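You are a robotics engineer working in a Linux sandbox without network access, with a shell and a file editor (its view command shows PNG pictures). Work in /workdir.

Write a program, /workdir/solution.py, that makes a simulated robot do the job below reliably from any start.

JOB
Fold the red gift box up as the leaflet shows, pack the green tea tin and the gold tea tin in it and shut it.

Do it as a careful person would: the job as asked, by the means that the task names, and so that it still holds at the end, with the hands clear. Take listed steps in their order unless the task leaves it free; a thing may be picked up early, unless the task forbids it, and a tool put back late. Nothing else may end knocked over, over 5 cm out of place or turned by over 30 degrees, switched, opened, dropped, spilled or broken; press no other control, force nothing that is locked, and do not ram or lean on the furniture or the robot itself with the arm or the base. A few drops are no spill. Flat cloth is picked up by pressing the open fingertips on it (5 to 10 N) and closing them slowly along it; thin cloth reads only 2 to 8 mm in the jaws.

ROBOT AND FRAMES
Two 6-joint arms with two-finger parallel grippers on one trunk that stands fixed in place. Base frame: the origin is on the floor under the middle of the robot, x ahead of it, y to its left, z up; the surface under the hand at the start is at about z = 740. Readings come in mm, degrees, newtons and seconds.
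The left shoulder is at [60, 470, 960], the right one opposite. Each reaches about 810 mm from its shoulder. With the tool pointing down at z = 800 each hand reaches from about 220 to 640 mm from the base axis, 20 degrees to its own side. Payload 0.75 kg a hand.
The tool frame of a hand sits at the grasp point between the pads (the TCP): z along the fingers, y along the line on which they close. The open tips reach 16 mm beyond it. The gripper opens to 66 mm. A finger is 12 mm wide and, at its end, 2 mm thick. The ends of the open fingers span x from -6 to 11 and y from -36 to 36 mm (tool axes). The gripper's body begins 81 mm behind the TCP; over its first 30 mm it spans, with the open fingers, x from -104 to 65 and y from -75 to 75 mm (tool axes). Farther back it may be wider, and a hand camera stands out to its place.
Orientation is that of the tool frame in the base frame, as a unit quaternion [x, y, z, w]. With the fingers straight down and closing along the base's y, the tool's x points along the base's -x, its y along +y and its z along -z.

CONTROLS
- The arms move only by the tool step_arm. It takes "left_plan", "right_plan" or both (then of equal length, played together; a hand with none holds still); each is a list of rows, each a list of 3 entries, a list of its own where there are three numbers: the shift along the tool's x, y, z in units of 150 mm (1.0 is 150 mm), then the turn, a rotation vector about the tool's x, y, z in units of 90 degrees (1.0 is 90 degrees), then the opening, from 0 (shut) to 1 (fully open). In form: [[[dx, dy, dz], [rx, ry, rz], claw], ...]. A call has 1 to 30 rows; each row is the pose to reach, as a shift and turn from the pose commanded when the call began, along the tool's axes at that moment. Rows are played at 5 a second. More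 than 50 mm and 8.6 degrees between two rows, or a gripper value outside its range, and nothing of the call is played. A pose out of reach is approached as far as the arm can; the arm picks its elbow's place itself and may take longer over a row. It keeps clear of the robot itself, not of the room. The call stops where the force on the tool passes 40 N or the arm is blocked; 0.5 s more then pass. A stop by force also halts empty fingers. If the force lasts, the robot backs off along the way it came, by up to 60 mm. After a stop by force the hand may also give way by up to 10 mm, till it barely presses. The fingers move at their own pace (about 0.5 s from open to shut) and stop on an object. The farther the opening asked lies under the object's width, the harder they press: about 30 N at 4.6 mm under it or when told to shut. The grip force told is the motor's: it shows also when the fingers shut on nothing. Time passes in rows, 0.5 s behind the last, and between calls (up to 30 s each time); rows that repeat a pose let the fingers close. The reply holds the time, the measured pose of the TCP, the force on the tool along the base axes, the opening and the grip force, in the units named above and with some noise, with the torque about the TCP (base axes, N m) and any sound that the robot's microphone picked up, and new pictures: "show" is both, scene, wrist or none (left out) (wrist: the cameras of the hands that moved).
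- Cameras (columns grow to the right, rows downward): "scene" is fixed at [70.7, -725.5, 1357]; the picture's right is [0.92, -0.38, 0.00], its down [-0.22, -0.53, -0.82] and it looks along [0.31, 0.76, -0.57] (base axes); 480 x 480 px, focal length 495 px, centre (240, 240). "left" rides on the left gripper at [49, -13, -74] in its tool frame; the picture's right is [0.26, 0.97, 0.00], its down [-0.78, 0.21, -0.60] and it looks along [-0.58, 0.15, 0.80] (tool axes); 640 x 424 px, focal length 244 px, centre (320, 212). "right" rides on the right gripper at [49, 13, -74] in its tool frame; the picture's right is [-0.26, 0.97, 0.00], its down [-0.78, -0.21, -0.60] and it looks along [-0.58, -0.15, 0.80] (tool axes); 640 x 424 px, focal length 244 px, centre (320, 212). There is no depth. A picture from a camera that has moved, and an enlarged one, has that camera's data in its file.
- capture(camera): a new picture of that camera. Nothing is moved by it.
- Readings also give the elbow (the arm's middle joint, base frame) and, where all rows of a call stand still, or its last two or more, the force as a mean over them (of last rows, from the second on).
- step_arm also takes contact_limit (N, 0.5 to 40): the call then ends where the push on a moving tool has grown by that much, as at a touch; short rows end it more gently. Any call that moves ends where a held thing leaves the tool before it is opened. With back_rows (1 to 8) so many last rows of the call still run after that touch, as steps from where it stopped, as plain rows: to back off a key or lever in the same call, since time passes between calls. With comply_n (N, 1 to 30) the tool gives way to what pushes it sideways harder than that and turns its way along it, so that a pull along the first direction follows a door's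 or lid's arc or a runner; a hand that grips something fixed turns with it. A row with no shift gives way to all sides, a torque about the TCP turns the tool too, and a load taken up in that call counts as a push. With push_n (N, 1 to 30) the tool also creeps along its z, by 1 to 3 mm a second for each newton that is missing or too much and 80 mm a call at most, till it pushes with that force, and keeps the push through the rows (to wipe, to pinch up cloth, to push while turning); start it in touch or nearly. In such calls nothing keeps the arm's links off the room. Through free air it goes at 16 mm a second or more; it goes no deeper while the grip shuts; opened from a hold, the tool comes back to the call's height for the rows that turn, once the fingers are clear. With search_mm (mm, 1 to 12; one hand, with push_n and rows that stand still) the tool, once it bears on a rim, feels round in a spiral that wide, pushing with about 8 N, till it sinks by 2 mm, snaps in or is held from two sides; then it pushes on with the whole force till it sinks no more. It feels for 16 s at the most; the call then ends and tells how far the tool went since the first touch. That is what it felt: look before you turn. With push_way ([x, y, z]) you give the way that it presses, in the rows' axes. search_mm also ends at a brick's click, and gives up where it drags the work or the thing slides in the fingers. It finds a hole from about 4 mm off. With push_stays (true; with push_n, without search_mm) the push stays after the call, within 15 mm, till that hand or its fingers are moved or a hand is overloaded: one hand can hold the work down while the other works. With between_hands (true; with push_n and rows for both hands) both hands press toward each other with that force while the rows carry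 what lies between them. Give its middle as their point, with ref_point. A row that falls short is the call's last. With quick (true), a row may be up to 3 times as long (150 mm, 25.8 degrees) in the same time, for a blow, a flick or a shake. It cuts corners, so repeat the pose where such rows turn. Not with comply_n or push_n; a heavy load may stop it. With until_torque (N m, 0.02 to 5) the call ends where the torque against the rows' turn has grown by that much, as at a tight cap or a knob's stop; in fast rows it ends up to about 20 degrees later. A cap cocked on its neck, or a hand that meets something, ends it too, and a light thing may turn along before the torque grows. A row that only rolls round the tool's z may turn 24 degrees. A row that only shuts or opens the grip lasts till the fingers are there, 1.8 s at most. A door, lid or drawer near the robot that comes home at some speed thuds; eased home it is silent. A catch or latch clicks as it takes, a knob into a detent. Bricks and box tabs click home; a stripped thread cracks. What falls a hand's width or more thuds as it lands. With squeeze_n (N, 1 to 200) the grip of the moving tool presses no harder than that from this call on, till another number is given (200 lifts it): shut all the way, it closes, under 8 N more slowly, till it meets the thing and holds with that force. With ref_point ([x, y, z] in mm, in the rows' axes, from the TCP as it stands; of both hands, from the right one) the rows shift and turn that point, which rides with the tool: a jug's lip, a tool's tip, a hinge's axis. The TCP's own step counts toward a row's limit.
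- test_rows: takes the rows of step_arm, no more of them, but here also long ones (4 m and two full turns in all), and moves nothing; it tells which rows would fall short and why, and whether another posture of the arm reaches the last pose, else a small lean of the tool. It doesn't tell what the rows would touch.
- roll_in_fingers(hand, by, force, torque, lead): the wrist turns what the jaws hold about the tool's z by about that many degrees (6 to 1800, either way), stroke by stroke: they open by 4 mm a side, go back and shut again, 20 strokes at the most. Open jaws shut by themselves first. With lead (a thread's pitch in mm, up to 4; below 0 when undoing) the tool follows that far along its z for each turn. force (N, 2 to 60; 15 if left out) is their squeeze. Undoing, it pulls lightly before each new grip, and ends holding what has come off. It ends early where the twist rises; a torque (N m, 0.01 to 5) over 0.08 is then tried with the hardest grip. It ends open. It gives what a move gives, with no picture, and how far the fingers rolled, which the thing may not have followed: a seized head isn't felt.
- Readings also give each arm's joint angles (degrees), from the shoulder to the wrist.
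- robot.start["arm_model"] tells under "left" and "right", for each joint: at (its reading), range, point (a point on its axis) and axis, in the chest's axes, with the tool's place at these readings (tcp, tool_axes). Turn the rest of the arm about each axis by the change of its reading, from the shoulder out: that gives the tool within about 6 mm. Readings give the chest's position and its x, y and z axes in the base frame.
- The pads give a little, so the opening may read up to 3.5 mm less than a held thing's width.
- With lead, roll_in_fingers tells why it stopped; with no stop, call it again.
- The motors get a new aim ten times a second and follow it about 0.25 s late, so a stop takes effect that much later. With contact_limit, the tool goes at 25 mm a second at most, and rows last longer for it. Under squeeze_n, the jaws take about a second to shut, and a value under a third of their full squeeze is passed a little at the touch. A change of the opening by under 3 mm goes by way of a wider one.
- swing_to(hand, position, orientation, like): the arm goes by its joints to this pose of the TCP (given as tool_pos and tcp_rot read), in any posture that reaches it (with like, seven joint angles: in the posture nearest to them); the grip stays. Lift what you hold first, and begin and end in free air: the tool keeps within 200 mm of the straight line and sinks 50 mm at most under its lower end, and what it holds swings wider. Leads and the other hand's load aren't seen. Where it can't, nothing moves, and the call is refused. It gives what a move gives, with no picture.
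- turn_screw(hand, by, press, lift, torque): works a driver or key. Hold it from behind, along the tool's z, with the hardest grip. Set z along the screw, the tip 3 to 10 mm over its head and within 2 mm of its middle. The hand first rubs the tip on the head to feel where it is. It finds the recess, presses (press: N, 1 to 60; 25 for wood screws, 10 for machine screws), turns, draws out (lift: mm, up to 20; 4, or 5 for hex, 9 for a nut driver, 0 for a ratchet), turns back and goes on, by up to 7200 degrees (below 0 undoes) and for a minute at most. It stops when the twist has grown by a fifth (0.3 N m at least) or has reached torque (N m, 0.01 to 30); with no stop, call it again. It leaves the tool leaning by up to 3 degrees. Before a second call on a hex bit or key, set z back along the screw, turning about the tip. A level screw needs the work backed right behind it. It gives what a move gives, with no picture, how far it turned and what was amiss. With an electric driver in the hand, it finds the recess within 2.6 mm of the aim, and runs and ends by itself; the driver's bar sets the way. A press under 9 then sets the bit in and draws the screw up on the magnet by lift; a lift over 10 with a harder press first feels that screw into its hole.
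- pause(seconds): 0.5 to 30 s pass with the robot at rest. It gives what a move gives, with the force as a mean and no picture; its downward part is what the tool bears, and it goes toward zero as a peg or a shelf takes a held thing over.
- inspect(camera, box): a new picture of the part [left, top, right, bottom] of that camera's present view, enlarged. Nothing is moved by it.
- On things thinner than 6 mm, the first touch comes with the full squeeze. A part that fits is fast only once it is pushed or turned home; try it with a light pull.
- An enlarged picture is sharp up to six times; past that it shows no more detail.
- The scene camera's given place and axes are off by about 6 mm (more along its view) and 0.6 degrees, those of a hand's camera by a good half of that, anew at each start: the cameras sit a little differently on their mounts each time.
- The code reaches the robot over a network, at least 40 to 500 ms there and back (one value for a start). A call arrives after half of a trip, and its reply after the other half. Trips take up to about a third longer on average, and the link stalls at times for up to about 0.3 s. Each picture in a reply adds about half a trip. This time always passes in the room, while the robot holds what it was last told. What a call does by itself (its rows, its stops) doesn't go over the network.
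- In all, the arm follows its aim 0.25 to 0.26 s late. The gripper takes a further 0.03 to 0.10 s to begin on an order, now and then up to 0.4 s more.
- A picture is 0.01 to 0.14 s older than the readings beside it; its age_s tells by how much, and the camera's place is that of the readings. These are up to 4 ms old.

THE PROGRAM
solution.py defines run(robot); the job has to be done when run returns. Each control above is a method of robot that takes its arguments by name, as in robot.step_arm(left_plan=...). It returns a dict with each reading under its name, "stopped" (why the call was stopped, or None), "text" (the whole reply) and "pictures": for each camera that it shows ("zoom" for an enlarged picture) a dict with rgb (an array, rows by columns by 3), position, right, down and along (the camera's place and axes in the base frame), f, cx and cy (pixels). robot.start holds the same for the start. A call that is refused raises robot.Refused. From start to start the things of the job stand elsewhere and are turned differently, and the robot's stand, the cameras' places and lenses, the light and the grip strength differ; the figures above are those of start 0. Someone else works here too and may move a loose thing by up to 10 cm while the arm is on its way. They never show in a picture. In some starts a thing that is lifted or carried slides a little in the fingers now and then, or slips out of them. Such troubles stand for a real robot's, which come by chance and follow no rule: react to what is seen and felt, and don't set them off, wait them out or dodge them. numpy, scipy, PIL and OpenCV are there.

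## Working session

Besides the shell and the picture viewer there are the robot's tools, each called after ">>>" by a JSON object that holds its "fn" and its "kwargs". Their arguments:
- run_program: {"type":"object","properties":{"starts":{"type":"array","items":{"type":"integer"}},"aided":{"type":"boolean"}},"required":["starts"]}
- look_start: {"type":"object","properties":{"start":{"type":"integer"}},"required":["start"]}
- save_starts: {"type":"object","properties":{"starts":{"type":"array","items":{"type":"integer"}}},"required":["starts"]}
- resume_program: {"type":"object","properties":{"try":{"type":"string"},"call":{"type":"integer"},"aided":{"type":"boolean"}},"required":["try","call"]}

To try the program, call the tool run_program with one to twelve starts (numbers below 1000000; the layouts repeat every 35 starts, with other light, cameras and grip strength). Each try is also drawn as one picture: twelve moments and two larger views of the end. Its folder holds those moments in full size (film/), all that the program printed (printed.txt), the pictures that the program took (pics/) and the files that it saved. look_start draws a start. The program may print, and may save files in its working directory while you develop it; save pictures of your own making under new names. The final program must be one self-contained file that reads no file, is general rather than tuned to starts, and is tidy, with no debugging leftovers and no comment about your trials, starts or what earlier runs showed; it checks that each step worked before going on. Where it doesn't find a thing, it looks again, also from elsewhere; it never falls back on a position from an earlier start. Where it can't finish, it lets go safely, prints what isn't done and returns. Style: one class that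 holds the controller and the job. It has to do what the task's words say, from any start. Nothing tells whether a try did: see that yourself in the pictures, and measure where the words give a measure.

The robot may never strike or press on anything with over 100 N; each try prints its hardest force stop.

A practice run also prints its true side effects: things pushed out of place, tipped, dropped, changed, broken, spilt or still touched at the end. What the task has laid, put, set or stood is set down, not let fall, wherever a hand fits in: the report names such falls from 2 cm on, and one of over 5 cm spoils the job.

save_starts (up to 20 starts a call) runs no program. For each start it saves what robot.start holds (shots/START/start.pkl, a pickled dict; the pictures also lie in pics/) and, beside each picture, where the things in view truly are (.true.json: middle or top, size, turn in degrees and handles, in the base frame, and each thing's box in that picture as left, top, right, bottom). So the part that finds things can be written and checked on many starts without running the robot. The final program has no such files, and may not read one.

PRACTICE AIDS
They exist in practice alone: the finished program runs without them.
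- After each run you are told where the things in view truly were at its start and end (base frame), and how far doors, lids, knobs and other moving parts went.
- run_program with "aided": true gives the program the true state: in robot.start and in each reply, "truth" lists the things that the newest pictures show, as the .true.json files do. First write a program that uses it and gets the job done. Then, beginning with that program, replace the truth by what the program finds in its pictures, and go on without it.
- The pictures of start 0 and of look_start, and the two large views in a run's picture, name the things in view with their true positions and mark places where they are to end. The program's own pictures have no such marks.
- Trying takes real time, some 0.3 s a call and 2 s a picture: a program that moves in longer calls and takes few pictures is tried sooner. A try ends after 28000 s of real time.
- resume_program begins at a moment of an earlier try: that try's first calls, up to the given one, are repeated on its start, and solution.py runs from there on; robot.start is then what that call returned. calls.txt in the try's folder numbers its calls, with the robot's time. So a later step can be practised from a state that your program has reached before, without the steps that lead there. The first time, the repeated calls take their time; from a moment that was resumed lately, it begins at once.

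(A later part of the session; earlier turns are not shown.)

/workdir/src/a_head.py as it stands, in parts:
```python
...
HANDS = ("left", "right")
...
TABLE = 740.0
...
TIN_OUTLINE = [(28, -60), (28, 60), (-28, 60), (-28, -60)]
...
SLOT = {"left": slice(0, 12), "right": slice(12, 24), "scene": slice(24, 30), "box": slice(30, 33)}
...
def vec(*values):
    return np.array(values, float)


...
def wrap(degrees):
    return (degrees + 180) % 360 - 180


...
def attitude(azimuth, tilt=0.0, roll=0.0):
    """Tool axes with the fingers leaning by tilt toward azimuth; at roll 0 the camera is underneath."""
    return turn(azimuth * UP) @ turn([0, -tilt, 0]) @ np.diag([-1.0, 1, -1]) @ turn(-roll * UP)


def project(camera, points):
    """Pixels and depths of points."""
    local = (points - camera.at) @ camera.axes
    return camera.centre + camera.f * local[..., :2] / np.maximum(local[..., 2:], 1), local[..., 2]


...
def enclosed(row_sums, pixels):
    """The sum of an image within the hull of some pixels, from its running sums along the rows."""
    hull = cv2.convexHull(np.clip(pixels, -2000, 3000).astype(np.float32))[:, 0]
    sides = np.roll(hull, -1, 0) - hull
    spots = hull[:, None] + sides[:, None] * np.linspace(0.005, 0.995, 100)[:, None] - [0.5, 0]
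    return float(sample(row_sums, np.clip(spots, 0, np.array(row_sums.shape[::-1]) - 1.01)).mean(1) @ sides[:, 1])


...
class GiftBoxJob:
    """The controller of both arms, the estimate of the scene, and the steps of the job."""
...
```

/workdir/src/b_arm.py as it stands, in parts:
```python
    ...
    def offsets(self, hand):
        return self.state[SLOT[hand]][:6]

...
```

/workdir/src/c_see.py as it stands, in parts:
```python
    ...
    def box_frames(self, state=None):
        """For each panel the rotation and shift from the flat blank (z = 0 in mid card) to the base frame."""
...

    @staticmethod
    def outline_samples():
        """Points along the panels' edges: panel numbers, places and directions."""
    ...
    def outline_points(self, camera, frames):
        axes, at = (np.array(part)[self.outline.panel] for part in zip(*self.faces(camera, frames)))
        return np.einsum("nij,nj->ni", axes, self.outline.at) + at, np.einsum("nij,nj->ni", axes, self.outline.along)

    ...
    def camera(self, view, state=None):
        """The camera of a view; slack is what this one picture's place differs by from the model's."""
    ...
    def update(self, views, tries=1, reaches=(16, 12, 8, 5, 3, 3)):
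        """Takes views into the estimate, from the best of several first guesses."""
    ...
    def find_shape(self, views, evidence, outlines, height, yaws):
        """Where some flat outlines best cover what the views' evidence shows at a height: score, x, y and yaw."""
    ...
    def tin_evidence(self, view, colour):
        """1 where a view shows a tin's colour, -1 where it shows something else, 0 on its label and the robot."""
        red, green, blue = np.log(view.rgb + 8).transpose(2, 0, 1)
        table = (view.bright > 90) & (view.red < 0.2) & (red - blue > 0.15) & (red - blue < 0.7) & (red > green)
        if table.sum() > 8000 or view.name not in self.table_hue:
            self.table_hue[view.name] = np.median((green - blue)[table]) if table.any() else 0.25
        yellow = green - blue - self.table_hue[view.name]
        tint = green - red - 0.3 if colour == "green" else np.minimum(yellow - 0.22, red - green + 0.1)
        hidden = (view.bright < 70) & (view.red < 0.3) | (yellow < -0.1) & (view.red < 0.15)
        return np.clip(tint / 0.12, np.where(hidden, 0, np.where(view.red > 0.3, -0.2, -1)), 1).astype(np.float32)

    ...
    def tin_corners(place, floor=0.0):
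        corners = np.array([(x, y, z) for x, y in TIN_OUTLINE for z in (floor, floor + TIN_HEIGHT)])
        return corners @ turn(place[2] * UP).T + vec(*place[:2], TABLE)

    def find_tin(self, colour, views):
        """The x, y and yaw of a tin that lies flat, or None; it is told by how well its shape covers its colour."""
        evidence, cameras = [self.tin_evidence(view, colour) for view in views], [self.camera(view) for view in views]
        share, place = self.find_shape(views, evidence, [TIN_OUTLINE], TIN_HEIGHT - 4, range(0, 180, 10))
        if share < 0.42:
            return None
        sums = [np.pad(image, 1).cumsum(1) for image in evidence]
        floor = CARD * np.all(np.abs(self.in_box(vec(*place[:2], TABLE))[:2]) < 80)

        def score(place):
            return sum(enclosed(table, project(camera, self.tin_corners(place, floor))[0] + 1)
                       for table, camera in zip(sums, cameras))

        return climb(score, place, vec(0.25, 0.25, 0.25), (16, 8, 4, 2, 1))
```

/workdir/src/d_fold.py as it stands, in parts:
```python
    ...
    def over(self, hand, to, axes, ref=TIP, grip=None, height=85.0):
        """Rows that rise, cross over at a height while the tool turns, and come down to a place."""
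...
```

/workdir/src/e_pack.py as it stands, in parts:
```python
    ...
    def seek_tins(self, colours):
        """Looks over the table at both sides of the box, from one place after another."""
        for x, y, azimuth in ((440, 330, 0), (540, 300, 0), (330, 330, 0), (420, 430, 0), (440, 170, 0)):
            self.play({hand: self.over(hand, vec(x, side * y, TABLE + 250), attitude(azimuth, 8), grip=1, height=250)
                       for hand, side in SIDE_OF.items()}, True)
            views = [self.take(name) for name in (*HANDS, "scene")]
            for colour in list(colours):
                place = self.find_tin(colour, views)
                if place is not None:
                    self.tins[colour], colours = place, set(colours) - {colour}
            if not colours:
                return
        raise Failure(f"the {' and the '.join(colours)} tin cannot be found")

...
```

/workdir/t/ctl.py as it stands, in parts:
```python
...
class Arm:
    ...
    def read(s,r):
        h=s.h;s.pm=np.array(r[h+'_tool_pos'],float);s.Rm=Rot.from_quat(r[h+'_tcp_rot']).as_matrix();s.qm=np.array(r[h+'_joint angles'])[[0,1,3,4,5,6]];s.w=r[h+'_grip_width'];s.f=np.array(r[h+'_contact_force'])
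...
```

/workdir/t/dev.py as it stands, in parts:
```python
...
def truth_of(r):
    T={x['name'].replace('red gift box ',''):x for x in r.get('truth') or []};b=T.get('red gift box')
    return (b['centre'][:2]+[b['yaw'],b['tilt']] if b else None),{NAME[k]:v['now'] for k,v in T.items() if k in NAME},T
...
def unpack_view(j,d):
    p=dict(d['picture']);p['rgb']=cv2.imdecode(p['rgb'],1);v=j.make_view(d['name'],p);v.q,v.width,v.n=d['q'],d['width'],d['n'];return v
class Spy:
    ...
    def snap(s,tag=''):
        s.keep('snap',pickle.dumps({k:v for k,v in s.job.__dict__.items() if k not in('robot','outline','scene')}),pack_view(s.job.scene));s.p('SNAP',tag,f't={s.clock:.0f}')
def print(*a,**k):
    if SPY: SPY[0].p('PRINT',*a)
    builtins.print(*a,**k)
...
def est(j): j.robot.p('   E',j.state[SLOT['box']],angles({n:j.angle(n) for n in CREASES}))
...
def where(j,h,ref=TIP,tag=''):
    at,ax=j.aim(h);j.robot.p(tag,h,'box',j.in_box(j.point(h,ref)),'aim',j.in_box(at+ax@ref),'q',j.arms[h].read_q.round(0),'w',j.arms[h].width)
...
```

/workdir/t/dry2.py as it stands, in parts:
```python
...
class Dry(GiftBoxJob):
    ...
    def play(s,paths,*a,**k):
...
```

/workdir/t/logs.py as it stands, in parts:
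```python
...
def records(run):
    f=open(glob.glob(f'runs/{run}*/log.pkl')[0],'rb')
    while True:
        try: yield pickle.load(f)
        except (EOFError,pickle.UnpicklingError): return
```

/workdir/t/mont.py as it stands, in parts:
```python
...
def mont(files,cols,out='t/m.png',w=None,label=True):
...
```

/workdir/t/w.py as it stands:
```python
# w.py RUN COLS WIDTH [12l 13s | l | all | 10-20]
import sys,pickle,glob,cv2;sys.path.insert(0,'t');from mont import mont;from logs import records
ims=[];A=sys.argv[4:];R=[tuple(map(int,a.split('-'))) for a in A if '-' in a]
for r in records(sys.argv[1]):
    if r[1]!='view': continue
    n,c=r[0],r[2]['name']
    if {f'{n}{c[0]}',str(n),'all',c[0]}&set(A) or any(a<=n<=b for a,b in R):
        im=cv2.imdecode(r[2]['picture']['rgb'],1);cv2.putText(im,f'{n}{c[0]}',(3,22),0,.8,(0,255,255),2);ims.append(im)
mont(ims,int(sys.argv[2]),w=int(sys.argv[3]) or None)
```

>>> {"fn": "run_program", "kwargs": {"starts": [4,0,7,1], "aided": true}}

```text
start 4: the program ran to its end; ended at 38 s after 29 calls; force stops 0; side effects: none; picture: runs/052_start4/film.png
truly, at the start (base frame, mm): red gift box middle [423.0, 35.0, 741.0], turned 180.0 degrees; green tea tin middle [471.0, 379.0, 750.0], turned 92.0 degrees; red gift box inside top [423.0, 33.0, 743.0], turned 180.0 degrees; gold tea tin middle [509.0, -359.0, 750.0], turned -59.0 degrees; red gift box right back ear middle [310.0, -73.0, 741.0], turned to 0.0 degrees (shut 90.0, open 0.0); red gift box wall top middle [423.0, 173.0, 741.0], turned to -0.0 degrees (shut 90.0, open 0.0); red gift box inner wall middle [424.0, 202.0, 741.0], turned to -0.0 degrees (shut 90.0, open 0.0); red gift box right lid wing middle [320.0, -180.0, 741.0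], turned to 0.0 degrees (shut 90.0, open 0.0); red gift box front wall middle [423.0, 143.0, 741.0], turned to -0.0 degrees (shut 90.0, open 0.0); red gift box right front ear middle [310.0, 142.0, 741.0], turned to -0.0 degrees (shut 90.0, open 0.0); red gift box back wall middle [423.0, -74.0, 741.0], turned to -0.0 degrees (shut 90.0, open 0.0); red gift box lid middle [423.0, -177.0, 741.0], turned to 0.0 degrees (shut 90.0, open 0.0); red gift box right side middle [310.0, 35.0, 741.0], turned to -0.0 degrees (shut 90.0, open 0.0); red gift box left front ear middle [536.0, 142.0, 741.0], turned to -0.0 degrees (shut 90.0, open 0.0); red gift box lid flap middle [422.0, -275.0, 741.0], turned to 0.0 degrees (shut 90.0, open 0.0); red gift box left lid wing middle [525.0, -180.0, 741.0], turned to 0.0 degrees (shut 90.0, open 0.0)
truly, at the end (base frame, mm): red gift box middle [423.0, 35.0, 741.0], turned 180.0 degrees; green tea tin middle [471.0, 379.0, 750.0], turned 92.0 degrees; red gift box inside top [423.0, 33.0, 743.0], turned 180.0 degrees; gold tea tin middle [509.0, -359.0, 750.0], turned -59.0 degrees; red gift box wall top middle [423.0, 173.0, 741.0], turned to -0.0 degrees (shut 90.0, open 0.0); red gift box lid middle [423.0, -177.0, 741.0], turned to 0.0 degrees (shut 90.0, open 0.0); red gift box front wall middle [423.0, 143.0, 741.0], turned to -0.0 degrees (shut 90.0, open 0.0); red gift box inner wall middle [424.0, 202.0, 741.0], turned to -0.0 degrees (shut 90.0, open 0.0); red gift box left lid wing middle [525.0, -180.0, 741.0], turned to 0.0 degrees (shut 90.0, open 0.0); red gift box left front ear middle [536.0, 142.0, 741.0], turned to -0.0 degrees (shut 90.0, open 0.0); red gift box back wall middle [423.0, -74.0, 741.0], turned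 to -0.0 degrees (shut 90.0, open 0.0); red gift box lid flap middle [422.0, -275.0, 741.0], turned to 0.0 degrees (shut 90.0, open 0.0); red gift box right lid wing middle [320.0, -180.0, 741.0], turned to 0.0 degrees (shut 90.0, open 0.0); red gift box right front ear middle [310.0, 142.0, 741.0], turned to -0.0 degrees (shut 90.0, open 0.0); red gift box left back ear middle [536.0, -73.0, 741.0], turned to 0.0 degrees (shut 90.0, open 0.0); red gift box left side middle [536.0, 34.0, 741.0], turned to -0.0 degrees (shut 90.0, open 0.0)
truly, parts that move: red gift box right back ear turns from 90 (shut) to 0 (open) degrees: 0 at the start, 0 to 0 on the way, 0 at the end; red gift box wall top turns from 90 (shut) to 0 (open) degrees: -0 at the start, -0 to -0 on the way, -0 at the end; red gift box inner wall turns from 90 (shut) to 0 (open) degrees: -0 at the start, -0 to -0 on the way, -0 at the end; red gift box right lid wing turns from 90 (shut) to 0 (open) degrees: 0 at the start, 0 to 0 on the way, 0 at the end; red gift box front wall turns from 90 (shut) to 0 (open) degrees: -0 at the start, -0 to -0 on the way, -0 at the end; red gift box right front ear turns from 90 (shut) to 0 (open) degrees: -0 at the start, -0 to -0 on the way, -0 at the end; red gift box back wall turns from 90 (shut) to 0 (open) degrees: -0 at the start, -0 to -0 on the way, -0 at the end; red gift box lid turns from 90 (shut) to 0 (open) degrees: 0 at the start, 0 to 0 on the way, 0 at the end
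Could not the green and the gold tin cannot be found. Not done: find the blank and the tins, lay the blank out, fold the tray, fold the lid, pack the tins, shut the box.

start 0: the program ran to its end; ended at 44 s after 29 calls; force stops 0; side effects: none; picture: runs/052_start0/film.png
truly, at the start (base frame, mm): red gift box middle [465.0, 137.0, 741.0], turned 146.0 degrees; green tea tin middle [336.0, 382.0, 750.0], turned -30.0 degrees; red gift box inside top [464.0, 136.0, 743.0], turned 146.0 degrees; gold tea tin middle [461.0, -327.0, 750.0], turned 148.0 degrees; red gift box right front ear middle [432.0, 289.0, 741.0], turned to -0.0 degrees (shut 90.0, open 0.0); red gift box wall top middle [542.0, 251.0, 741.0], turned to -0.0 degrees (shut 90.0, open 0.0); red gift box inner wall middle [559.0, 276.0, 741.0], turned to -0.0 degrees (shut 90.0, open 0.0); red gift box front wall middle [525.0, 227.0, 741.0], turned to -0.0 degrees (shut 90.0, open 0.0); red gift box lid middle [346.0, -38.0, 741.0], turned to 0.0 degrees (shut 90.0, open 0.0); red gift box lid flap middle [291.0, -119.0, 741.0], turned to 0.0 degrees (shut 90.0, open 0.0); red gift box right side middle [371.0, 200.0, 741.0], turned to -0.0 degrees (shut 90.0, open 0.0); red gift box left lid wing middle [429.0, -98.0, 741.0], turned to 0.0 degrees (shut 90.0, open 0.0); red gift box right lid wing middle [259.0, 17.0, 741.0], turned to 0.0 degrees (shut 90.0, open 0.0); red gift box back wall middle [404.0, 47.0, 741.0], turned to -0.0 degrees (shut 90.0, open 0.0); red gift box left back ear middle [498.0, -15.0, 741.0], turned to 0.0 degrees (shut 90.0, open 0.0); red gift box left front ear middle [619.0, 163.0, 741.0], turned to -0.0 degrees (shut 90.0,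 open 0.0)
truly, at the end (base frame, mm): red gift box middle [465.0, 137.0, 741.0], turned 146.0 degrees; green tea tin middle [336.0, 382.0, 750.0], turned -30.0 degrees; red gift box inside top [464.0, 136.0, 743.0], turned 146.0 degrees; gold tea tin middle [461.0, -327.0, 750.0], turned 148.0 degrees; red gift box left lid wing middle [429.0, -98.0, 741.0], turned to 0.0 degrees (shut 90.0, open 0.0); red gift box right side middle [371.0, 200.0, 741.0], turned to -0.0 degrees (shut 90.0, open 0.0); red gift box front wall middle [525.0, 227.0, 741.0], turned to -0.0 degrees (shut 90.0, open 0.0); red gift box right front ear middle [432.0, 289.0, 741.0], turned to -0.0 degrees (shut 90.0, open 0.0); red gift box wall top middle [542.0, 251.0, 741.0], turned to -0.0 degrees (shut 90.0, open 0.0); red gift box back wall middle [404.0, 47.0, 741.0], turned to -0.0 degrees (shut 90.0, open 0.0); red gift box right back ear middle [311.0, 111.0, 741.0], turned to 0.0 degrees (shut 90.0, open 0.0); red gift box left side middle [558.0, 73.0, 741.0], turned to -0.0 degrees (shut 90.0, open 0.0); red gift box lid flap middle [291.0, -119.0, 741.0], turned to 0.0 degrees (shut 90.0, open 0.0); red gift box inner wall middle [559.0, 276.0, 741.0], turned to -0.0 degrees (shut 90.0, open 0.0); red gift box lid middle [346.0, -38.0, 741.0], turned to 0.0 degrees (shut 90.0, open 0.0); red gift box left back ear middle [498.0, -15.0, 741.0], turned to 0.0 degrees (shut 90.0, open 0.0)
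truly, parts that move: red gift box right front ear turns from 90 (shut) to 0 (open) degrees: -0 at the start, -0 to -0 on the way, -0 at the end; red gift box wall top turns from 90 (shut) to 0 (open) degrees: -0 at the start, -0 to -0 on the way, -0 at the end; red gift box inner wall turns from 90 (shut) to 0 (open) degrees: -0 at the start, -0 to -0 on the way, -0 at the end; red gift box front wall turns from 90 (shut) to 0 (open) degrees: -0 at the start, -0 to -0 on the way, -0 at the end; red gift box lid turns from 90 (shut) to 0 (open) degrees: 0 at the start, 0 to 0 on the way, 0 at the end; red gift box lid flap turns from 90 (shut) to 0 (open) degrees: 0 at the start, 0 to 0 on the way, 0 at the end; red gift box right side turns from 90 (shut) to 0 (open) degrees: -0 at the start, -0 to -0 on the way, -0 at the end; red gift box left lid wing turns from 90 (shut) to 0 (open) degrees: 0 at the start, 0 to 0 on the way, 0 at the end
Could not the green and the gold tin cannot be found. Not done: find the blank and the tins, lay the blank out, fold the tray, fold the lid, pack the tins, shut the box.

start 7: the program ran to its end; ended at 47 s after 30 calls; force stops 0; side effects: none; picture: runs/052_start7/film.png
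truly, at the start (base frame, mm): red gift box middle [382.0, 0.0, 741.0], turned -5.0 degrees; green tea tin middle [356.0, 403.0, 750.0], turned 21.0 degrees; red gift box inside top [382.0, 2.0, 743.0], turned -5.0 degrees; gold tea tin middle [442.0, -328.0, 750.0], turned -161.0 degrees; red gift box left back ear middle [278.0, 117.0, 741.0], turned to 0.0 degrees (shut 90.0, open 0.0); red gift box back wall middle [391.0, 108.0, 741.0], turned to -0.0 degrees (shut 90.0, open 0.0); red gift box left lid wing middle [298.0, 223.0, 741.0], turned to 0.0 degrees (shut 90.0, open 0.0); red gift box lid middle [400.0, 211.0, 741.0], turned to 0.0 degrees (shut 90.0, open 0.0); red gift box left side middle [269.0, 10.0, 741.0], turned to -0.0 degrees (shut 90.0, open 0.0); red gift box right back ear middle [503.0, 98.0, 741.0], turned to 0.0 degrees (shut 90.0, open 0.0); red gift box left front ear middle [260.0, -97.0, 741.0], turned to -0.0 degrees (shut 90.0, open 0.0); red gift box right lid wing middle [502.0, 205.0, 741.0], turned to 0.0 degrees (shut 90.0, open 0.0); red gift box lid flap middle [408.0, 309.0, 741.0], turned to 0.0 degrees (shut 90.0, open 0.0); red gift box right side middle [494.0, -9.0, 741.0], turned to -0.0 degrees (shut 90.0, open 0.0); red gift box front wall middle [372.0, -108.0, 741.0], turned to -0.0 degrees (shut 90.0, open 0.0); red gift box wall top middle [370.0, -137.0, 741.0], turned to -0.0 degrees (shut 90.0, open 0.0)
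truly, at the end (base frame, mm): red gift box middle [382.0, 0.0, 741.0], turned -5.0 degrees; green tea tin middle [356.0, 403.0, 750.0], turned 21.0 degrees; red gift box inside top [382.0, 2.0, 743.0], turned -5.0 degrees; gold tea tin middle [442.0, -328.0, 750.0], turned -161.0 degrees; red gift box lid middle [400.0, 211.0, 741.0], turned to 0.0 degrees (shut 90.0, open 0.0); red gift box right lid wing middle [502.0, 205.0, 741.0], turned to 0.0 degrees (shut 90.0, open 0.0); red gift box right front ear middle [485.0, -117.0, 741.0], turned to -0.0 degrees (shut 90.0, open 0.0); red gift box inner wall middle [367.0, -167.0, 741.0], turned to -0.0 degrees (shut 90.0, open 0.0); red gift box wall top middle [370.0, -137.0, 741.0], turned to -0.0 degrees (shut 90.0, open 0.0); red gift box back wall middle [391.0, 108.0, 741.0], turned to -0.0 degrees (shut 90.0, open 0.0); red gift box front wall middle [372.0, -108.0, 741.0], turned to -0.0 degrees (shut 90.0, open 0.0); red gift box right back ear middle [503.0, 98.0, 741.0], turned to 0.0 degrees (shut 90.0, open 0.0); red gift box lid flap middle [408.0, 309.0, 741.0], turned to 0.0 degrees (shut 90.0, open 0.0); red gift box left lid wing middle [298.0, 223.0, 741.0], turned to 0.0 degrees (shut 90.0, open 0.0); red gift box right side middle [494.0, -9.0, 741.0], turned to -0.0 degrees (shut 90.0, open 0.0); red gift box left back ear middle [278.0, 117.0, 741.0], turned to 0.0 degrees (shut 90.0, open 0.0)
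truly, parts that move: red gift box left back ear turns from 90 (shut) to 0 (open) degrees: 0 at the start, 0 to 0 on the way, 0 at the end; red gift box back wall turns from 90 (shut) to 0 (open) degrees: -0 at the start, -0 to -0 on the way, -0 at the end; red gift box left lid wing turns from 90 (shut) to 0 (open) degrees: 0 at the start, 0 to 0 on the way, 0 at the end; red gift box lid turns from 90 (shut) to 0 (open) degrees: 0 at the start, 0 to 0 on the way, 0 at the end; red gift box left side turns from 90 (shut) to 0 (open) degrees: -0 at the start, -0 to -0 on the way, -0 at the end; red gift box right back ear turns from 90 (shut) to 0 (open) degrees: 0 at the start, 0 to 0 on the way, 0 at the end; red gift box left front ear turns from 90 (shut) to 0 (open) degrees: -0 at the start, -0 to -0 on the way, -0 at the end; red gift box right lid wing turns from 90 (shut) to 0 (open) degrees: 0 at the start, 0 to 0 on the way, 0 at the end
Could not the gold tin cannot be found. Not done: find the blank and the tins, lay the blank out, fold the tray, fold the lid, pack the tins, shut the box.

start 1: the program ran to its end; ended at 39 s after 30 calls; force stops 0; side effects: none; picture: runs/052_start1/film.png
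truly, at the start (base frame, mm): red gift box middle [364.0, 83.0, 741.0], turned 171.0 degrees; green tea tin middle [426.0, 444.0, 750.0], turned -88.0 degrees; red gift box inside top [364.0, 81.0, 743.0], turned 171.0 degrees; gold tea tin middle [410.0, -269.0, 750.0], turned 138.0 degrees; red gift box lid middle [331.0, -126.0, 741.0], turned to 0.0 degrees (shut 90.0, open 0.0); red gift box back wall middle [347.0, -24.0, 741.0], turned to -0.0 degrees (shut 90.0, open 0.0); red gift box inner wall middle [391.0, 249.0, 741.0], turned to -0.0 degrees (shut 90.0, open 0.0); red gift box wall top middle [386.0, 220.0, 741.0], turned to -0.0 degrees (shut 90.0, open 0.0); red gift box front wall middle [381.0, 190.0, 741.0], turned to -0.0 degrees (shut 90.0, open 0.0); red gift box left lid wing middle [432.0, -145.0, 741.0], turned to 0.0 degrees (shut 90.0, open 0.0); red gift box right lid wing middle [230.0, -113.0, 741.0], turned to 0.0 degrees (shut 90.0, open 0.0); red gift box left back ear middle [459.0, -41.0, 741.0], turned to 0.0 degrees (shut 90.0, open 0.0); red gift box right back ear middle [236.0, -5.0, 741.0], turned to 0.0 degrees (shut 90.0, open 0.0); red gift box left front ear middle [493.0, 172.0, 741.0], turned to -0.0 degrees (shut 90.0, open 0.0); red gift box lid flap middle [316.0, -223.0, 741.0], turned to 0.0 degrees (shut 90.0, open 0.0); red gift box right front ear middle [270.0, 207.0, 741.0], turned to -0.0 degrees (shut 90.0, open 0.0)
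truly, at the end (base frame, mm): red gift box middle [364.0, 83.0, 741.0], turned 171.0 degrees; green tea tin middle [426.0, 444.0, 750.0], turned -88.0 degrees; red gift box inside top [364.0, 81.0, 743.0], turned 171.0 degrees; gold tea tin middle [410.0, -269.0, 750.0], turned 138.0 degrees; red gift box left lid wing middle [432.0, -145.0, 741.0], turned to 0.0 degrees (shut 90.0, open 0.0); red gift box left front ear middle [493.0, 172.0, 741.0], turned to -0.0 degrees (shut 90.0, open 0.0); red gift box front wall middle [381.0, 190.0, 741.0], turned to -0.0 degrees (shut 90.0, open 0.0); red gift box wall top middle [386.0, 220.0, 741.0], turned to -0.0 degrees (shut 90.0, open 0.0); red gift box inner wall middle [391.0, 249.0, 741.0], turned to -0.0 degrees (shut 90.0, open 0.0); red gift box left side middle [476.0, 65.0, 741.0], turned to -0.0 degrees (shut 90.0, open 0.0); red gift box lid middle [331.0, -126.0, 741.0], turned to 0.0 degrees (shut 90.0, open 0.0); red gift box lid flap middle [316.0, -223.0, 741.0], turned to 0.0 degrees (shut 90.0, open 0.0); red gift box left back ear middle [459.0, -41.0, 741.0], turned to 0.0 degrees (shut 90.0, open 0.0); red gift box right front ear middle [270.0, 207.0, 741.0], turned to -0.0 degrees (shut 90.0, open 0.0); red gift box back wall middle [347.0, -24.0, 741.0], turned to -0.0 degrees (shut 90.0, open 0.0); red gift box right side middle [253.0, 101.0, 741.0], turned to -0.0 degrees (shut 90.0, open 0.0)
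truly, parts that move: red gift box lid turns from 90 (shut) to 0 (open) degrees: 0 at the start, 0 to 0 on the way, 0 at the end; red gift box back wall turns from 90 (shut) to 0 (open) degrees: -0 at the start, -0 to -0 on the way, -0 at the end; red gift box inner wall turns from 90 (shut) to 0 (open) degrees: -0 at the start, -0 to -0 on the way, -0 at the end; red gift box wall top turns from 90 (shut) to 0 (open) degrees: -0 at the start, -0 to -0 on the way, -0 at the end; red gift box front wall turns from 90 (shut) to 0 (open) degrees: -0 at the start, -0 to -0 on the way, -0 at the end; red gift box left lid wing turns from 90 (shut) to 0 (open) degrees: 0 at the start, 0 to 0 on the way, 0 at the end; red gift box right lid wing turns from 90 (shut) to 0 (open) degrees: 0 at the start, 0 to 0 on the way, 0 at the end; red gift box left back ear turns from 90 (shut) to 0 (open) degrees: 0 at the start, 0 to 0 on the way, 0 at the end
Could not the green tin cannot be found. Not done: find the blank and the tins, lay the blank out, fold the tray, fold the lid, pack the tins, shut the box.
```

```bash
cd /workdir && cat runs/052_start4/out.txt | cut -c1-200; python3 t/w.py 052_start4 4 380 10-22
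```

```text
[13]    TIN green [471.0, 379.0, 750.0] 92.0 0 err None TIN MISS
[13]    TIN gold [509.0, -359.0, 750.0] -59.0 0 err None TIN MISS
[17]    TIN green [471.0, 379.0, 750.0] 92.0 0 err None TIN MISS
[17]    TIN gold [509.0, -359.0, 750.0] -59.0 0 err None TIN MISS
[21]    TIN green [471.0, 379.0, 750.0] 92.0 0 err None TIN MISS
[21]    TIN gold [509.0, -359.0, 750.0] -59.0 0 err None TIN MISS
[25]    TIN green [471.0, 379.0, 750.0] 92.0 0 err None TIN MISS
[25]    TIN gold [509.0, -359.0, 750.0] -59.0 0 err None TIN MISS
[29]    TIN green [471.0, 379.0, 750.0] 92.0 0 err None TIN MISS
[29]    TIN gold [509.0, -359.0, 750.0] -59.0 0 err None TIN MISS
[29] PRINT Could not the green and the gold tin cannot be found. Not done: find the blank and the tins, lay the blank out, fold the tray, fold the lid, pack the tins, shut the box.
[29] SNAP end t=37
[29] cpu 10.730925584
```

View /workdir/t/m.png

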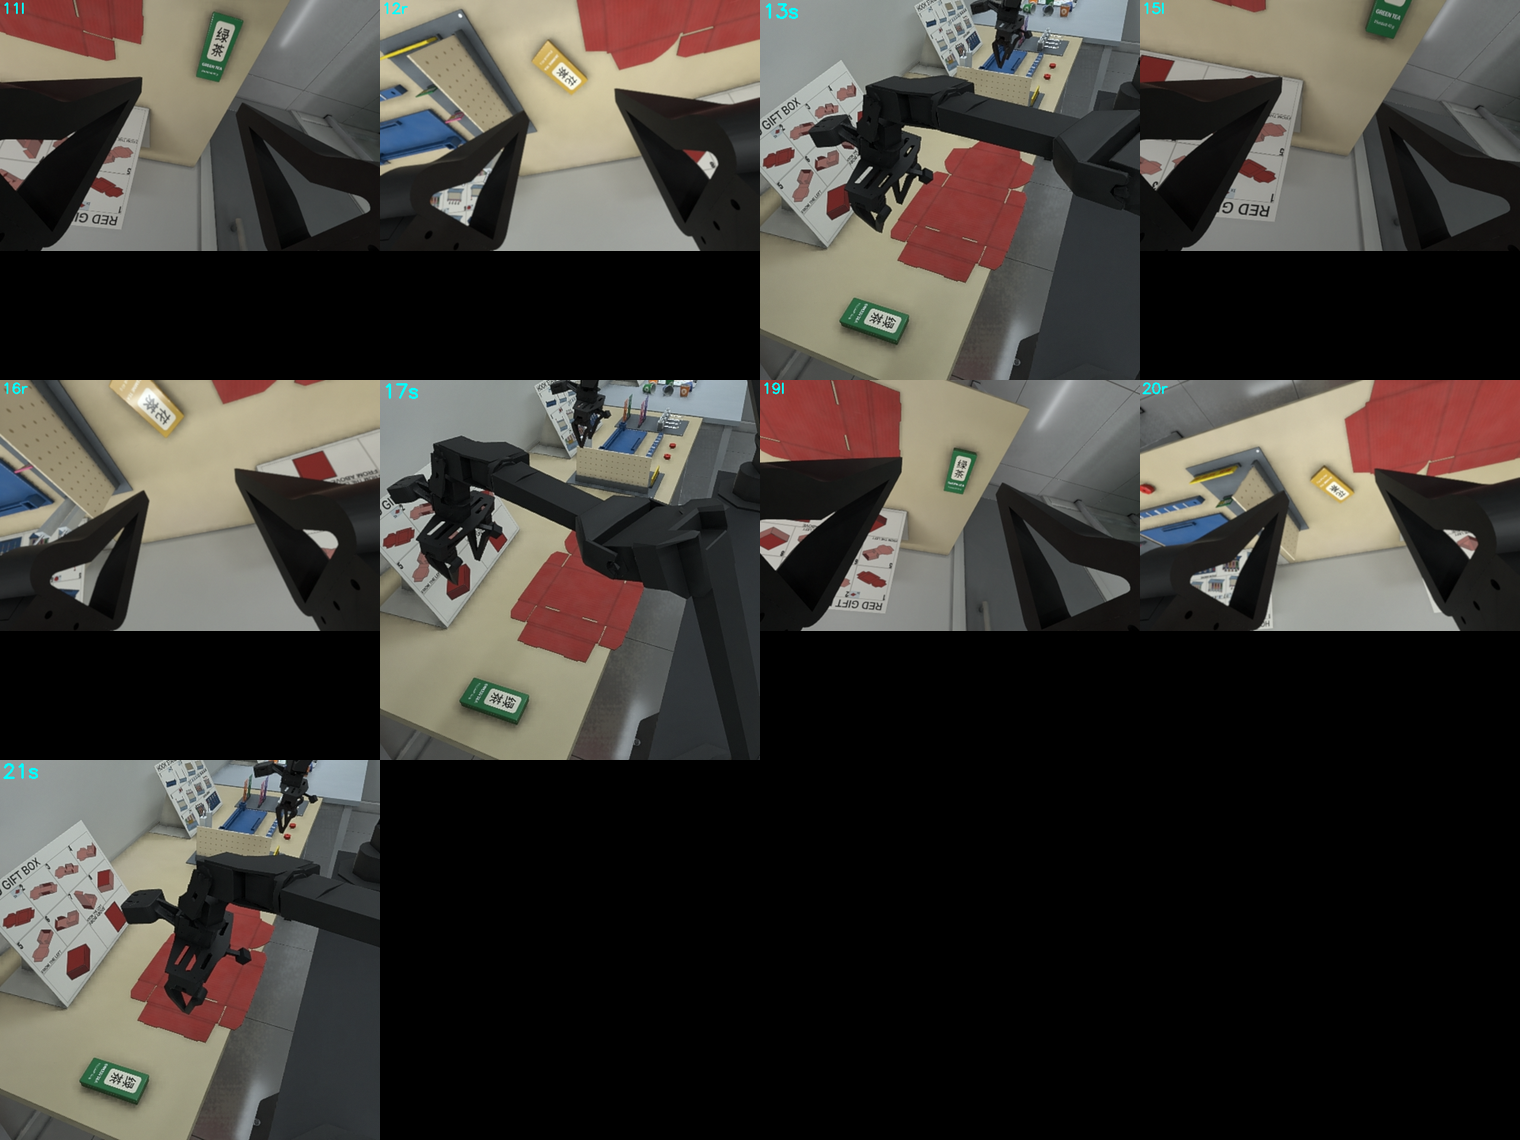

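```bash
cd /workdir && cat > t/lib.py <<'E'
import glob,sys,json
exec(''.join(open(f).read() for f in sorted(glob.glob('src/[a-y]_*.py')))+open('t/dev.py').read())
sys.path.insert(0,'t');from mont import mont;from logs import records
def offline(s):
    st=pickle.load(open(f'shots/{s}/start.pkl','rb')) if isinstance(s,int) else s
    return GiftBoxJob(SimpleNamespace(start=st,p=print))
def overlay(j,view,state=None):
    im=np.ascontiguousarray(view.picture['rgb']).copy();cam=j.camera(view,state);P,d=project(cam,j.outline_points(cam,j.box_frames(state))[0])
    for p in P[d>10]:
        if abs(p).max()<2000: cv2.circle(im,(int(round(p[0])),int(round(p[1]))),0,(0,255,255),-1)
    return im
def load(run):
    """a job with the last snapshot's attributes, the packed views by call, and all records"""
    R=list(records(run));snap=[r for r in R if r[1]=='snap'];st=[r for r in R if r[1]=='start']
    if snap:
        j=GiftBoxJob.__new__(GiftBoxJob);j.__dict__.update(pickle.loads(snap[-1][2]));j.outline=j.outline_samples();j.robot=SimpleNamespace(p=print);j.scene=unpack_view(j,snap[-1][3])
    else: j=offline(st[0][2])
    return j,{r[0]:r[2] for r in R if r[1]=='view'},R
def true_state(j,truth):
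    b,a,T=truth_of({'truth':truth});s=j.state.copy()
    for n,v in a.items(): s[SLOT[n]]=v
    if b: s[SLOT['box']]=b[:3]
    return s
E
cat > t/a.py <<'E'
exec(open('t/lib.py').read())
j,V,R=load('052_start4');est(j);print([j.offsets(h) for h in HANDS],j.state[24:30])
ims=[]
for r in [r for r in R if r[1]=='tin'][:2]:
    views=[unpack_view(j,V[n]) for n in r[3]];ev=[j.tin_evidence(v,r[2]) for v in views]
    print(r[2],j.find_shape(views,ev,[TIN_OUTLINE],16,range(0,180,10)),[j.find_shape([v],[e],[TIN_OUTLINE],16,range(0,180,10)) for v,e in zip(views,ev)])
    for v,e in zip(views,ev):
        im=np.dstack([(e*127+128).astype('u1')]*3);P=project(j.camera(v),j.tin_corners([*r[5]['centre'][:2],r[5]['yaw']]))[0]
        for p in P: cv2.circle(im,tuple(np.clip(p,-999,999).astype(int)),2,(255,0,0),-1)
        ims.append(im)
mont(ims,3,w=480)
E
python3 t/a.py
```

```text
   E [423.2  35.2 179.6] 
[array([-0.7, -0.5,  0.5,  2.3, -0.8,  0.7]), array([ 0. ,  0.1, -0.4, -0.1,  0.7, -3.4])] [ 3.9 -9.5 -4.5  0.4  0.1 -0.3]
green (np.float32(0.1562109), array([468., 380., 100.])) [(np.float32(0.11289154), array([468., 380., 100.])), (np.float32(2.4165504e-07), array([ 144., -340.,   70.])), (np.float32(0.30363095), array([474., 380.,  90.]))]
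gold (np.float32(0.25747293), array([ 510., -358.,  120.])) [(np.float32(2.3119378e-07), array([102., 386.,  90.])), (np.float32(0.25747284), array([ 510., -358.,  120.])), (np.float32(2.4955963e-07), array([186., 284., 130.]))]
```

View /workdir/t/m.png

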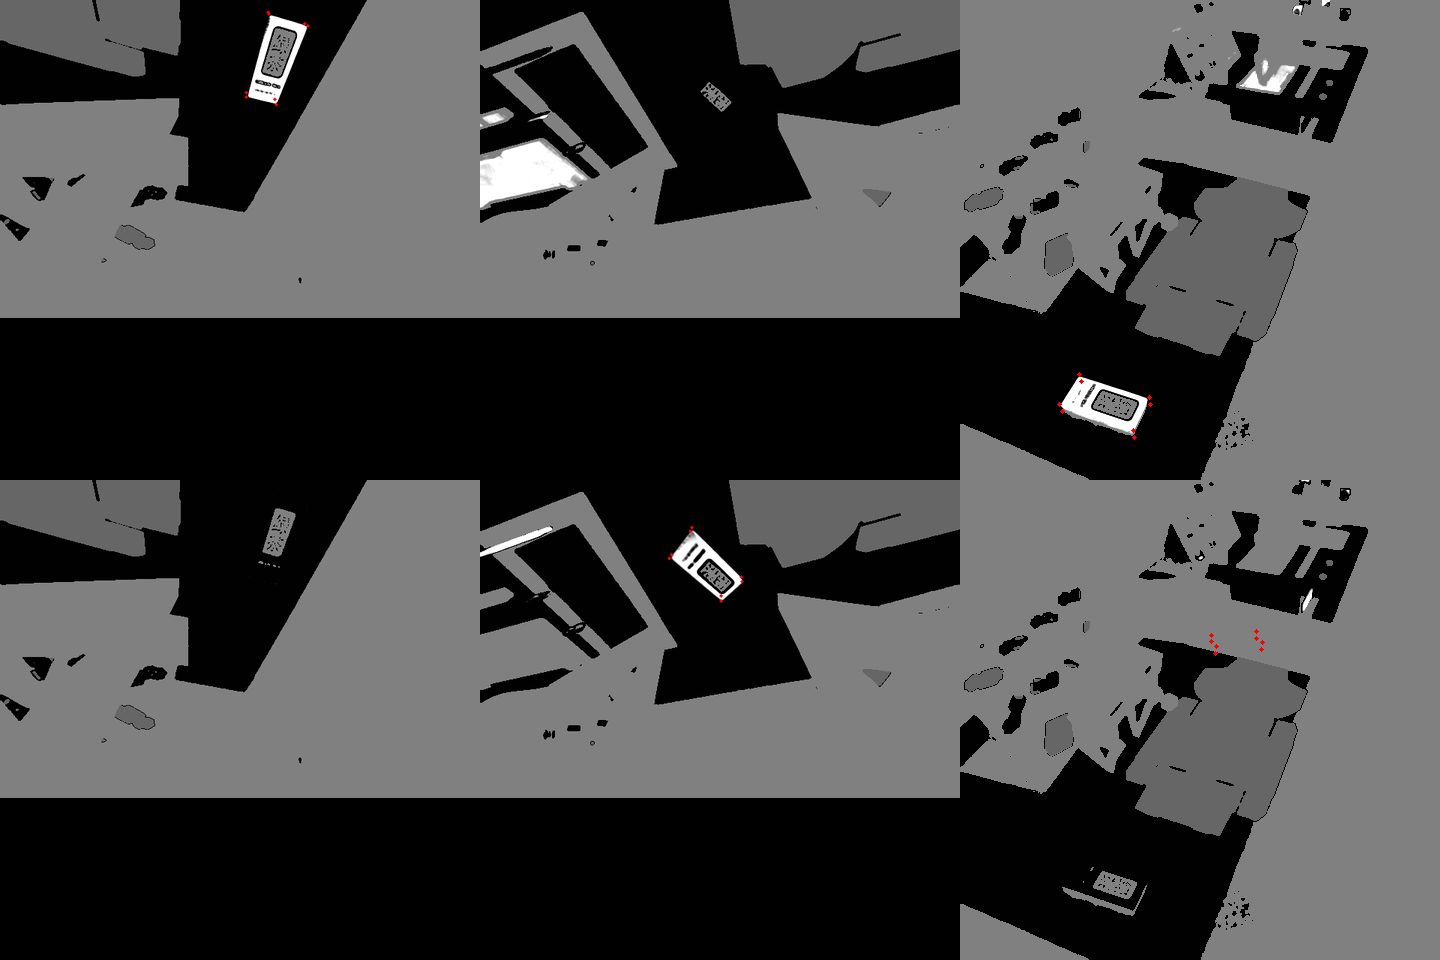

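```bash
cd /workdir && python3 - <<'E'
s=open('src/c_see.py').read()
old=s[s.index('        tint = green - red - 0.3 if colour'):s.index('    @staticmethod\n    def tin_corners')]
s=s.replace(old,'''        tint = (np.minimum(green - red - 0.3, yellow + 0.25) if colour == "green" else
                np.minimum(yellow - 0.22, red - green + 0.1))
        hidden = (view.bright < 70) & (view.red < 0.3) | (yellow < -0.1) & (view.red < 0.15)
        evidence = np.clip(tint / 0.12, np.where(hidden, 0, np.where(view.red > 0.3, -0.2, -1)), 1).astype(np.float32)
        patches = cv2.morphologyEx((tint > 0.1).astype(np.uint8), cv2.MORPH_OPEN, np.ones((2, 2), np.uint8))
        filled = np.zeros_like(patches)
        for patch in cv2.findContours(patches, cv2.RETR_EXTERNAL, cv2.CHAIN_APPROX_SIMPLE)[0]:
            cv2.fillConvexPoly(filled, cv2.convexHull(patch), 1)
        return np.where(cv2.erode(filled, np.ones((3, 3), np.uint8)), np.float32(1), evidence)

''')
s=s.replace('''        """1 where a view shows a tin's colour, -1 where it shows something else, 0 on its label and the robot."""''','''        """1 where a view shows a tin's colour or its label, -1 where it shows something else, 0 on the robot."""''')
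s=s.replace('if share < 0.42:','if share < 0.6:')
open('src/c_see.py','w').write(s)
s=open('src/e_pack.py').read()
s=s.replace('''        for x, y, azimuth in ((440, 330, 0), (540, 300, 0), (330, 330, 0), (420, 430, 0), (440, 170, 0)):
            self.play({hand: self.over(hand, vec(x, side * y, TABLE + 250), attitude(azimuth, 8), grip=1, height=250)''','''        for x, y, tilt in ((440, 330, 8), (330, 330, 8), (460, 300, 28), (420, 430, 8), (440, 170, 8)):
            self.play({hand: self.over(hand, vec(x, side * y, TABLE + 250), attitude(0, tilt), grip=1, height=250)''')
open('src/e_pack.py','w').write(s)
E
cat > t/a.py <<'E'
exec(open('t/lib.py').read())
for run in sys.argv[1:]:
  j,V,R=load(run)
  for r in [r for r in R if r[1]=='tin']:
    j.state=r[4];views=[unpack_view(j,V[n]) for n in r[3]];ev=[j.tin_evidence(v,r[2]) for v in views];t=r[5]
    sh,pl=j.find_shape(views,ev,[TIN_OUTLINE],16,range(0,180,10));f=j.find_tin(r[2],views);tp=vec(*t['centre'][:2],t['yaw'])
    print(run,r[0],r[2],f'{sh:.2f}',pl,None if f is None else vec(*(f-tp)[:2],wrap(2*(f-tp)[2])/2))
E
python3 t/a.py 052_start4 052_start0 052_start7 052_start1
```

```text
052_start4 13 green 0.68 [468. 380. 100.] [-3.  1.  8.]
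052_start4 13 gold 0.84 [ 510. -358.  120.] [ 1.   0.8 -0.5]
052_start4 17 green 0.73 [468. 380. 100.] [-3.  1.  8.]
052_start4 17 gold 0.01 [ 498. -346.  100.] None
052_start4 21 green 0.70 [468. 380. 100.] [-3.  1.  8.]
052_start4 21 gold 0.91 [ 510. -358.  120.] [ 2.   1.2 -0.5]
052_start4 25 green 0.67 [474. 380. 100.] [3. 1. 8.]
052_start4 25 gold 0.52 [ 510. -358.  120.] None
052_start4 29 green 0.77 [468. 380. 100.] [-3.  1.  8.]
052_start4 29 gold 0.86 [ 504. -352.  120.] [ 0.   0.  -0.5]
052_start0 13 green 0.38 [330. 362. 150.] None
052_start0 13 gold 0.83 [ 462. -328.  150.] [1.2 0.8 0.2]
052_start0 17 green 0.32 [348. 326.  60.] None
052_start0 17 gold 0.85 [ 462. -328.  150.] [1.  0.5 1. ]
052_start0 21 green 0.49 [330. 368. 150.] None
052_start0 21 gold 0.90 [ 462. -328.  150.] [ 1.  -1.2  0.2]
052_start0 25 green 0.37 [330. 368. 150.] None
052_start0 25 gold 0.85 [ 462. -328.  150.] [0.2 0.2 0.5]
052_start0 29 green 0.32 [336. 380. 150.] None
052_start0 29 gold 0.88 [ 462. -328.  150.] [ 0.2 -1.5  0.2]
052_start7 14 green 0.79 [360. 404.  20.] [ 4.  1. -1.]
052_start7 14 gold 0.66 [ 444. -322.   20.] [2.5 1.8 1. ]
052_start7 18 green 0.78 [360. 404.  20.] [ 4.  1. -1.]
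052_start7 18 gold 0.03 [ 336. -568.   10.] None
052_start7 22 green 0.76 [360. 404.  20.] [ 4.  1. -1.]
052_start7 22 gold 0.82 [ 444. -328.   20.] [4.2 1.5 0.5]
052_start7 26 green 0.78 [360. 404.  20.] [ 4.  1. -1.]
052_start7 26 gold 0.81 [ 444. -322.   20.] [3.5 2.5 1. ]
052_start7 30 green 0.79 [360. 404.  20.] [ 4.  1. -1.]
052_start7 30 gold 0.78 [ 444. -328.   20.] [ 4.5 -1.8 -0.2]
052_start1 14 green 0.74 [426. 446. 100.] [0. 2. 8.]
052_start1 14 gold 0.81 [ 408. -256.  120.] [6.5 5.5 0. ]
052_start1 18 green 0.32 [426. 446. 100.] None
052_start1 18 gold 0.89 [ 408. -256.  120.] [ 5.   1.8 -1. ]
052_start1 22 green 0.69 [426. 446. 100.] [0. 2. 8.]
052_start1 26 green 0.69 [426. 446. 100.] [0. 2. 8.]
052_start1 30 green 0.85 [426. 446. 100.] [0. 2. 8.]
```

```bash
cd /workdir && cat > t/b.py <<'E'
exec(open('t/lib.py').read())
ims=[]
for run,n in (('052_start0',21),('052_start4',13),('052_start1',18)):
  j,V,R=load(run)
  for r in [r for r in R if r[1]=='tin' and r[0]==n and r[2]=='green']:
    views=[unpack_view(j,V[n]) for n in r[3]];ev=[j.tin_evidence(v,r[2]) for v in views]
    for v,e in zip(views,ev):
        im=np.dstack([(e*127+128).astype('u1')]*3);P=project(j.camera(v),j.tin_corners([*r[5]['centre'][:2],r[5]['yaw']]))[0]
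        print(enclosed(np.pad(e,1).cumsum(1),P+1),P[0])
        for p in P: cv2.circle(im,tuple(np.clip(p,-999,999).astype(int)),2,(255,0,0),-1)
        if v.name!='right': ims+=[im,v.picture['rgb']]
mont(ims,4,w=380)
E
python3 t/b.py
```

```text
5410.20556640625 [317.   36.5]
nan [1136.8 -231.4]
133.63632202148438 [177.3 199.3]
4741.49462890625 [367.  132.4]
nan [1079.   -82.8]
2592.732177734375 [102.4 411.9]
1527.099609375 [ 547.  -188.7]
nan [ 3178.6 -1830.4]
362.24835205078125 [107.5 354.1]
```

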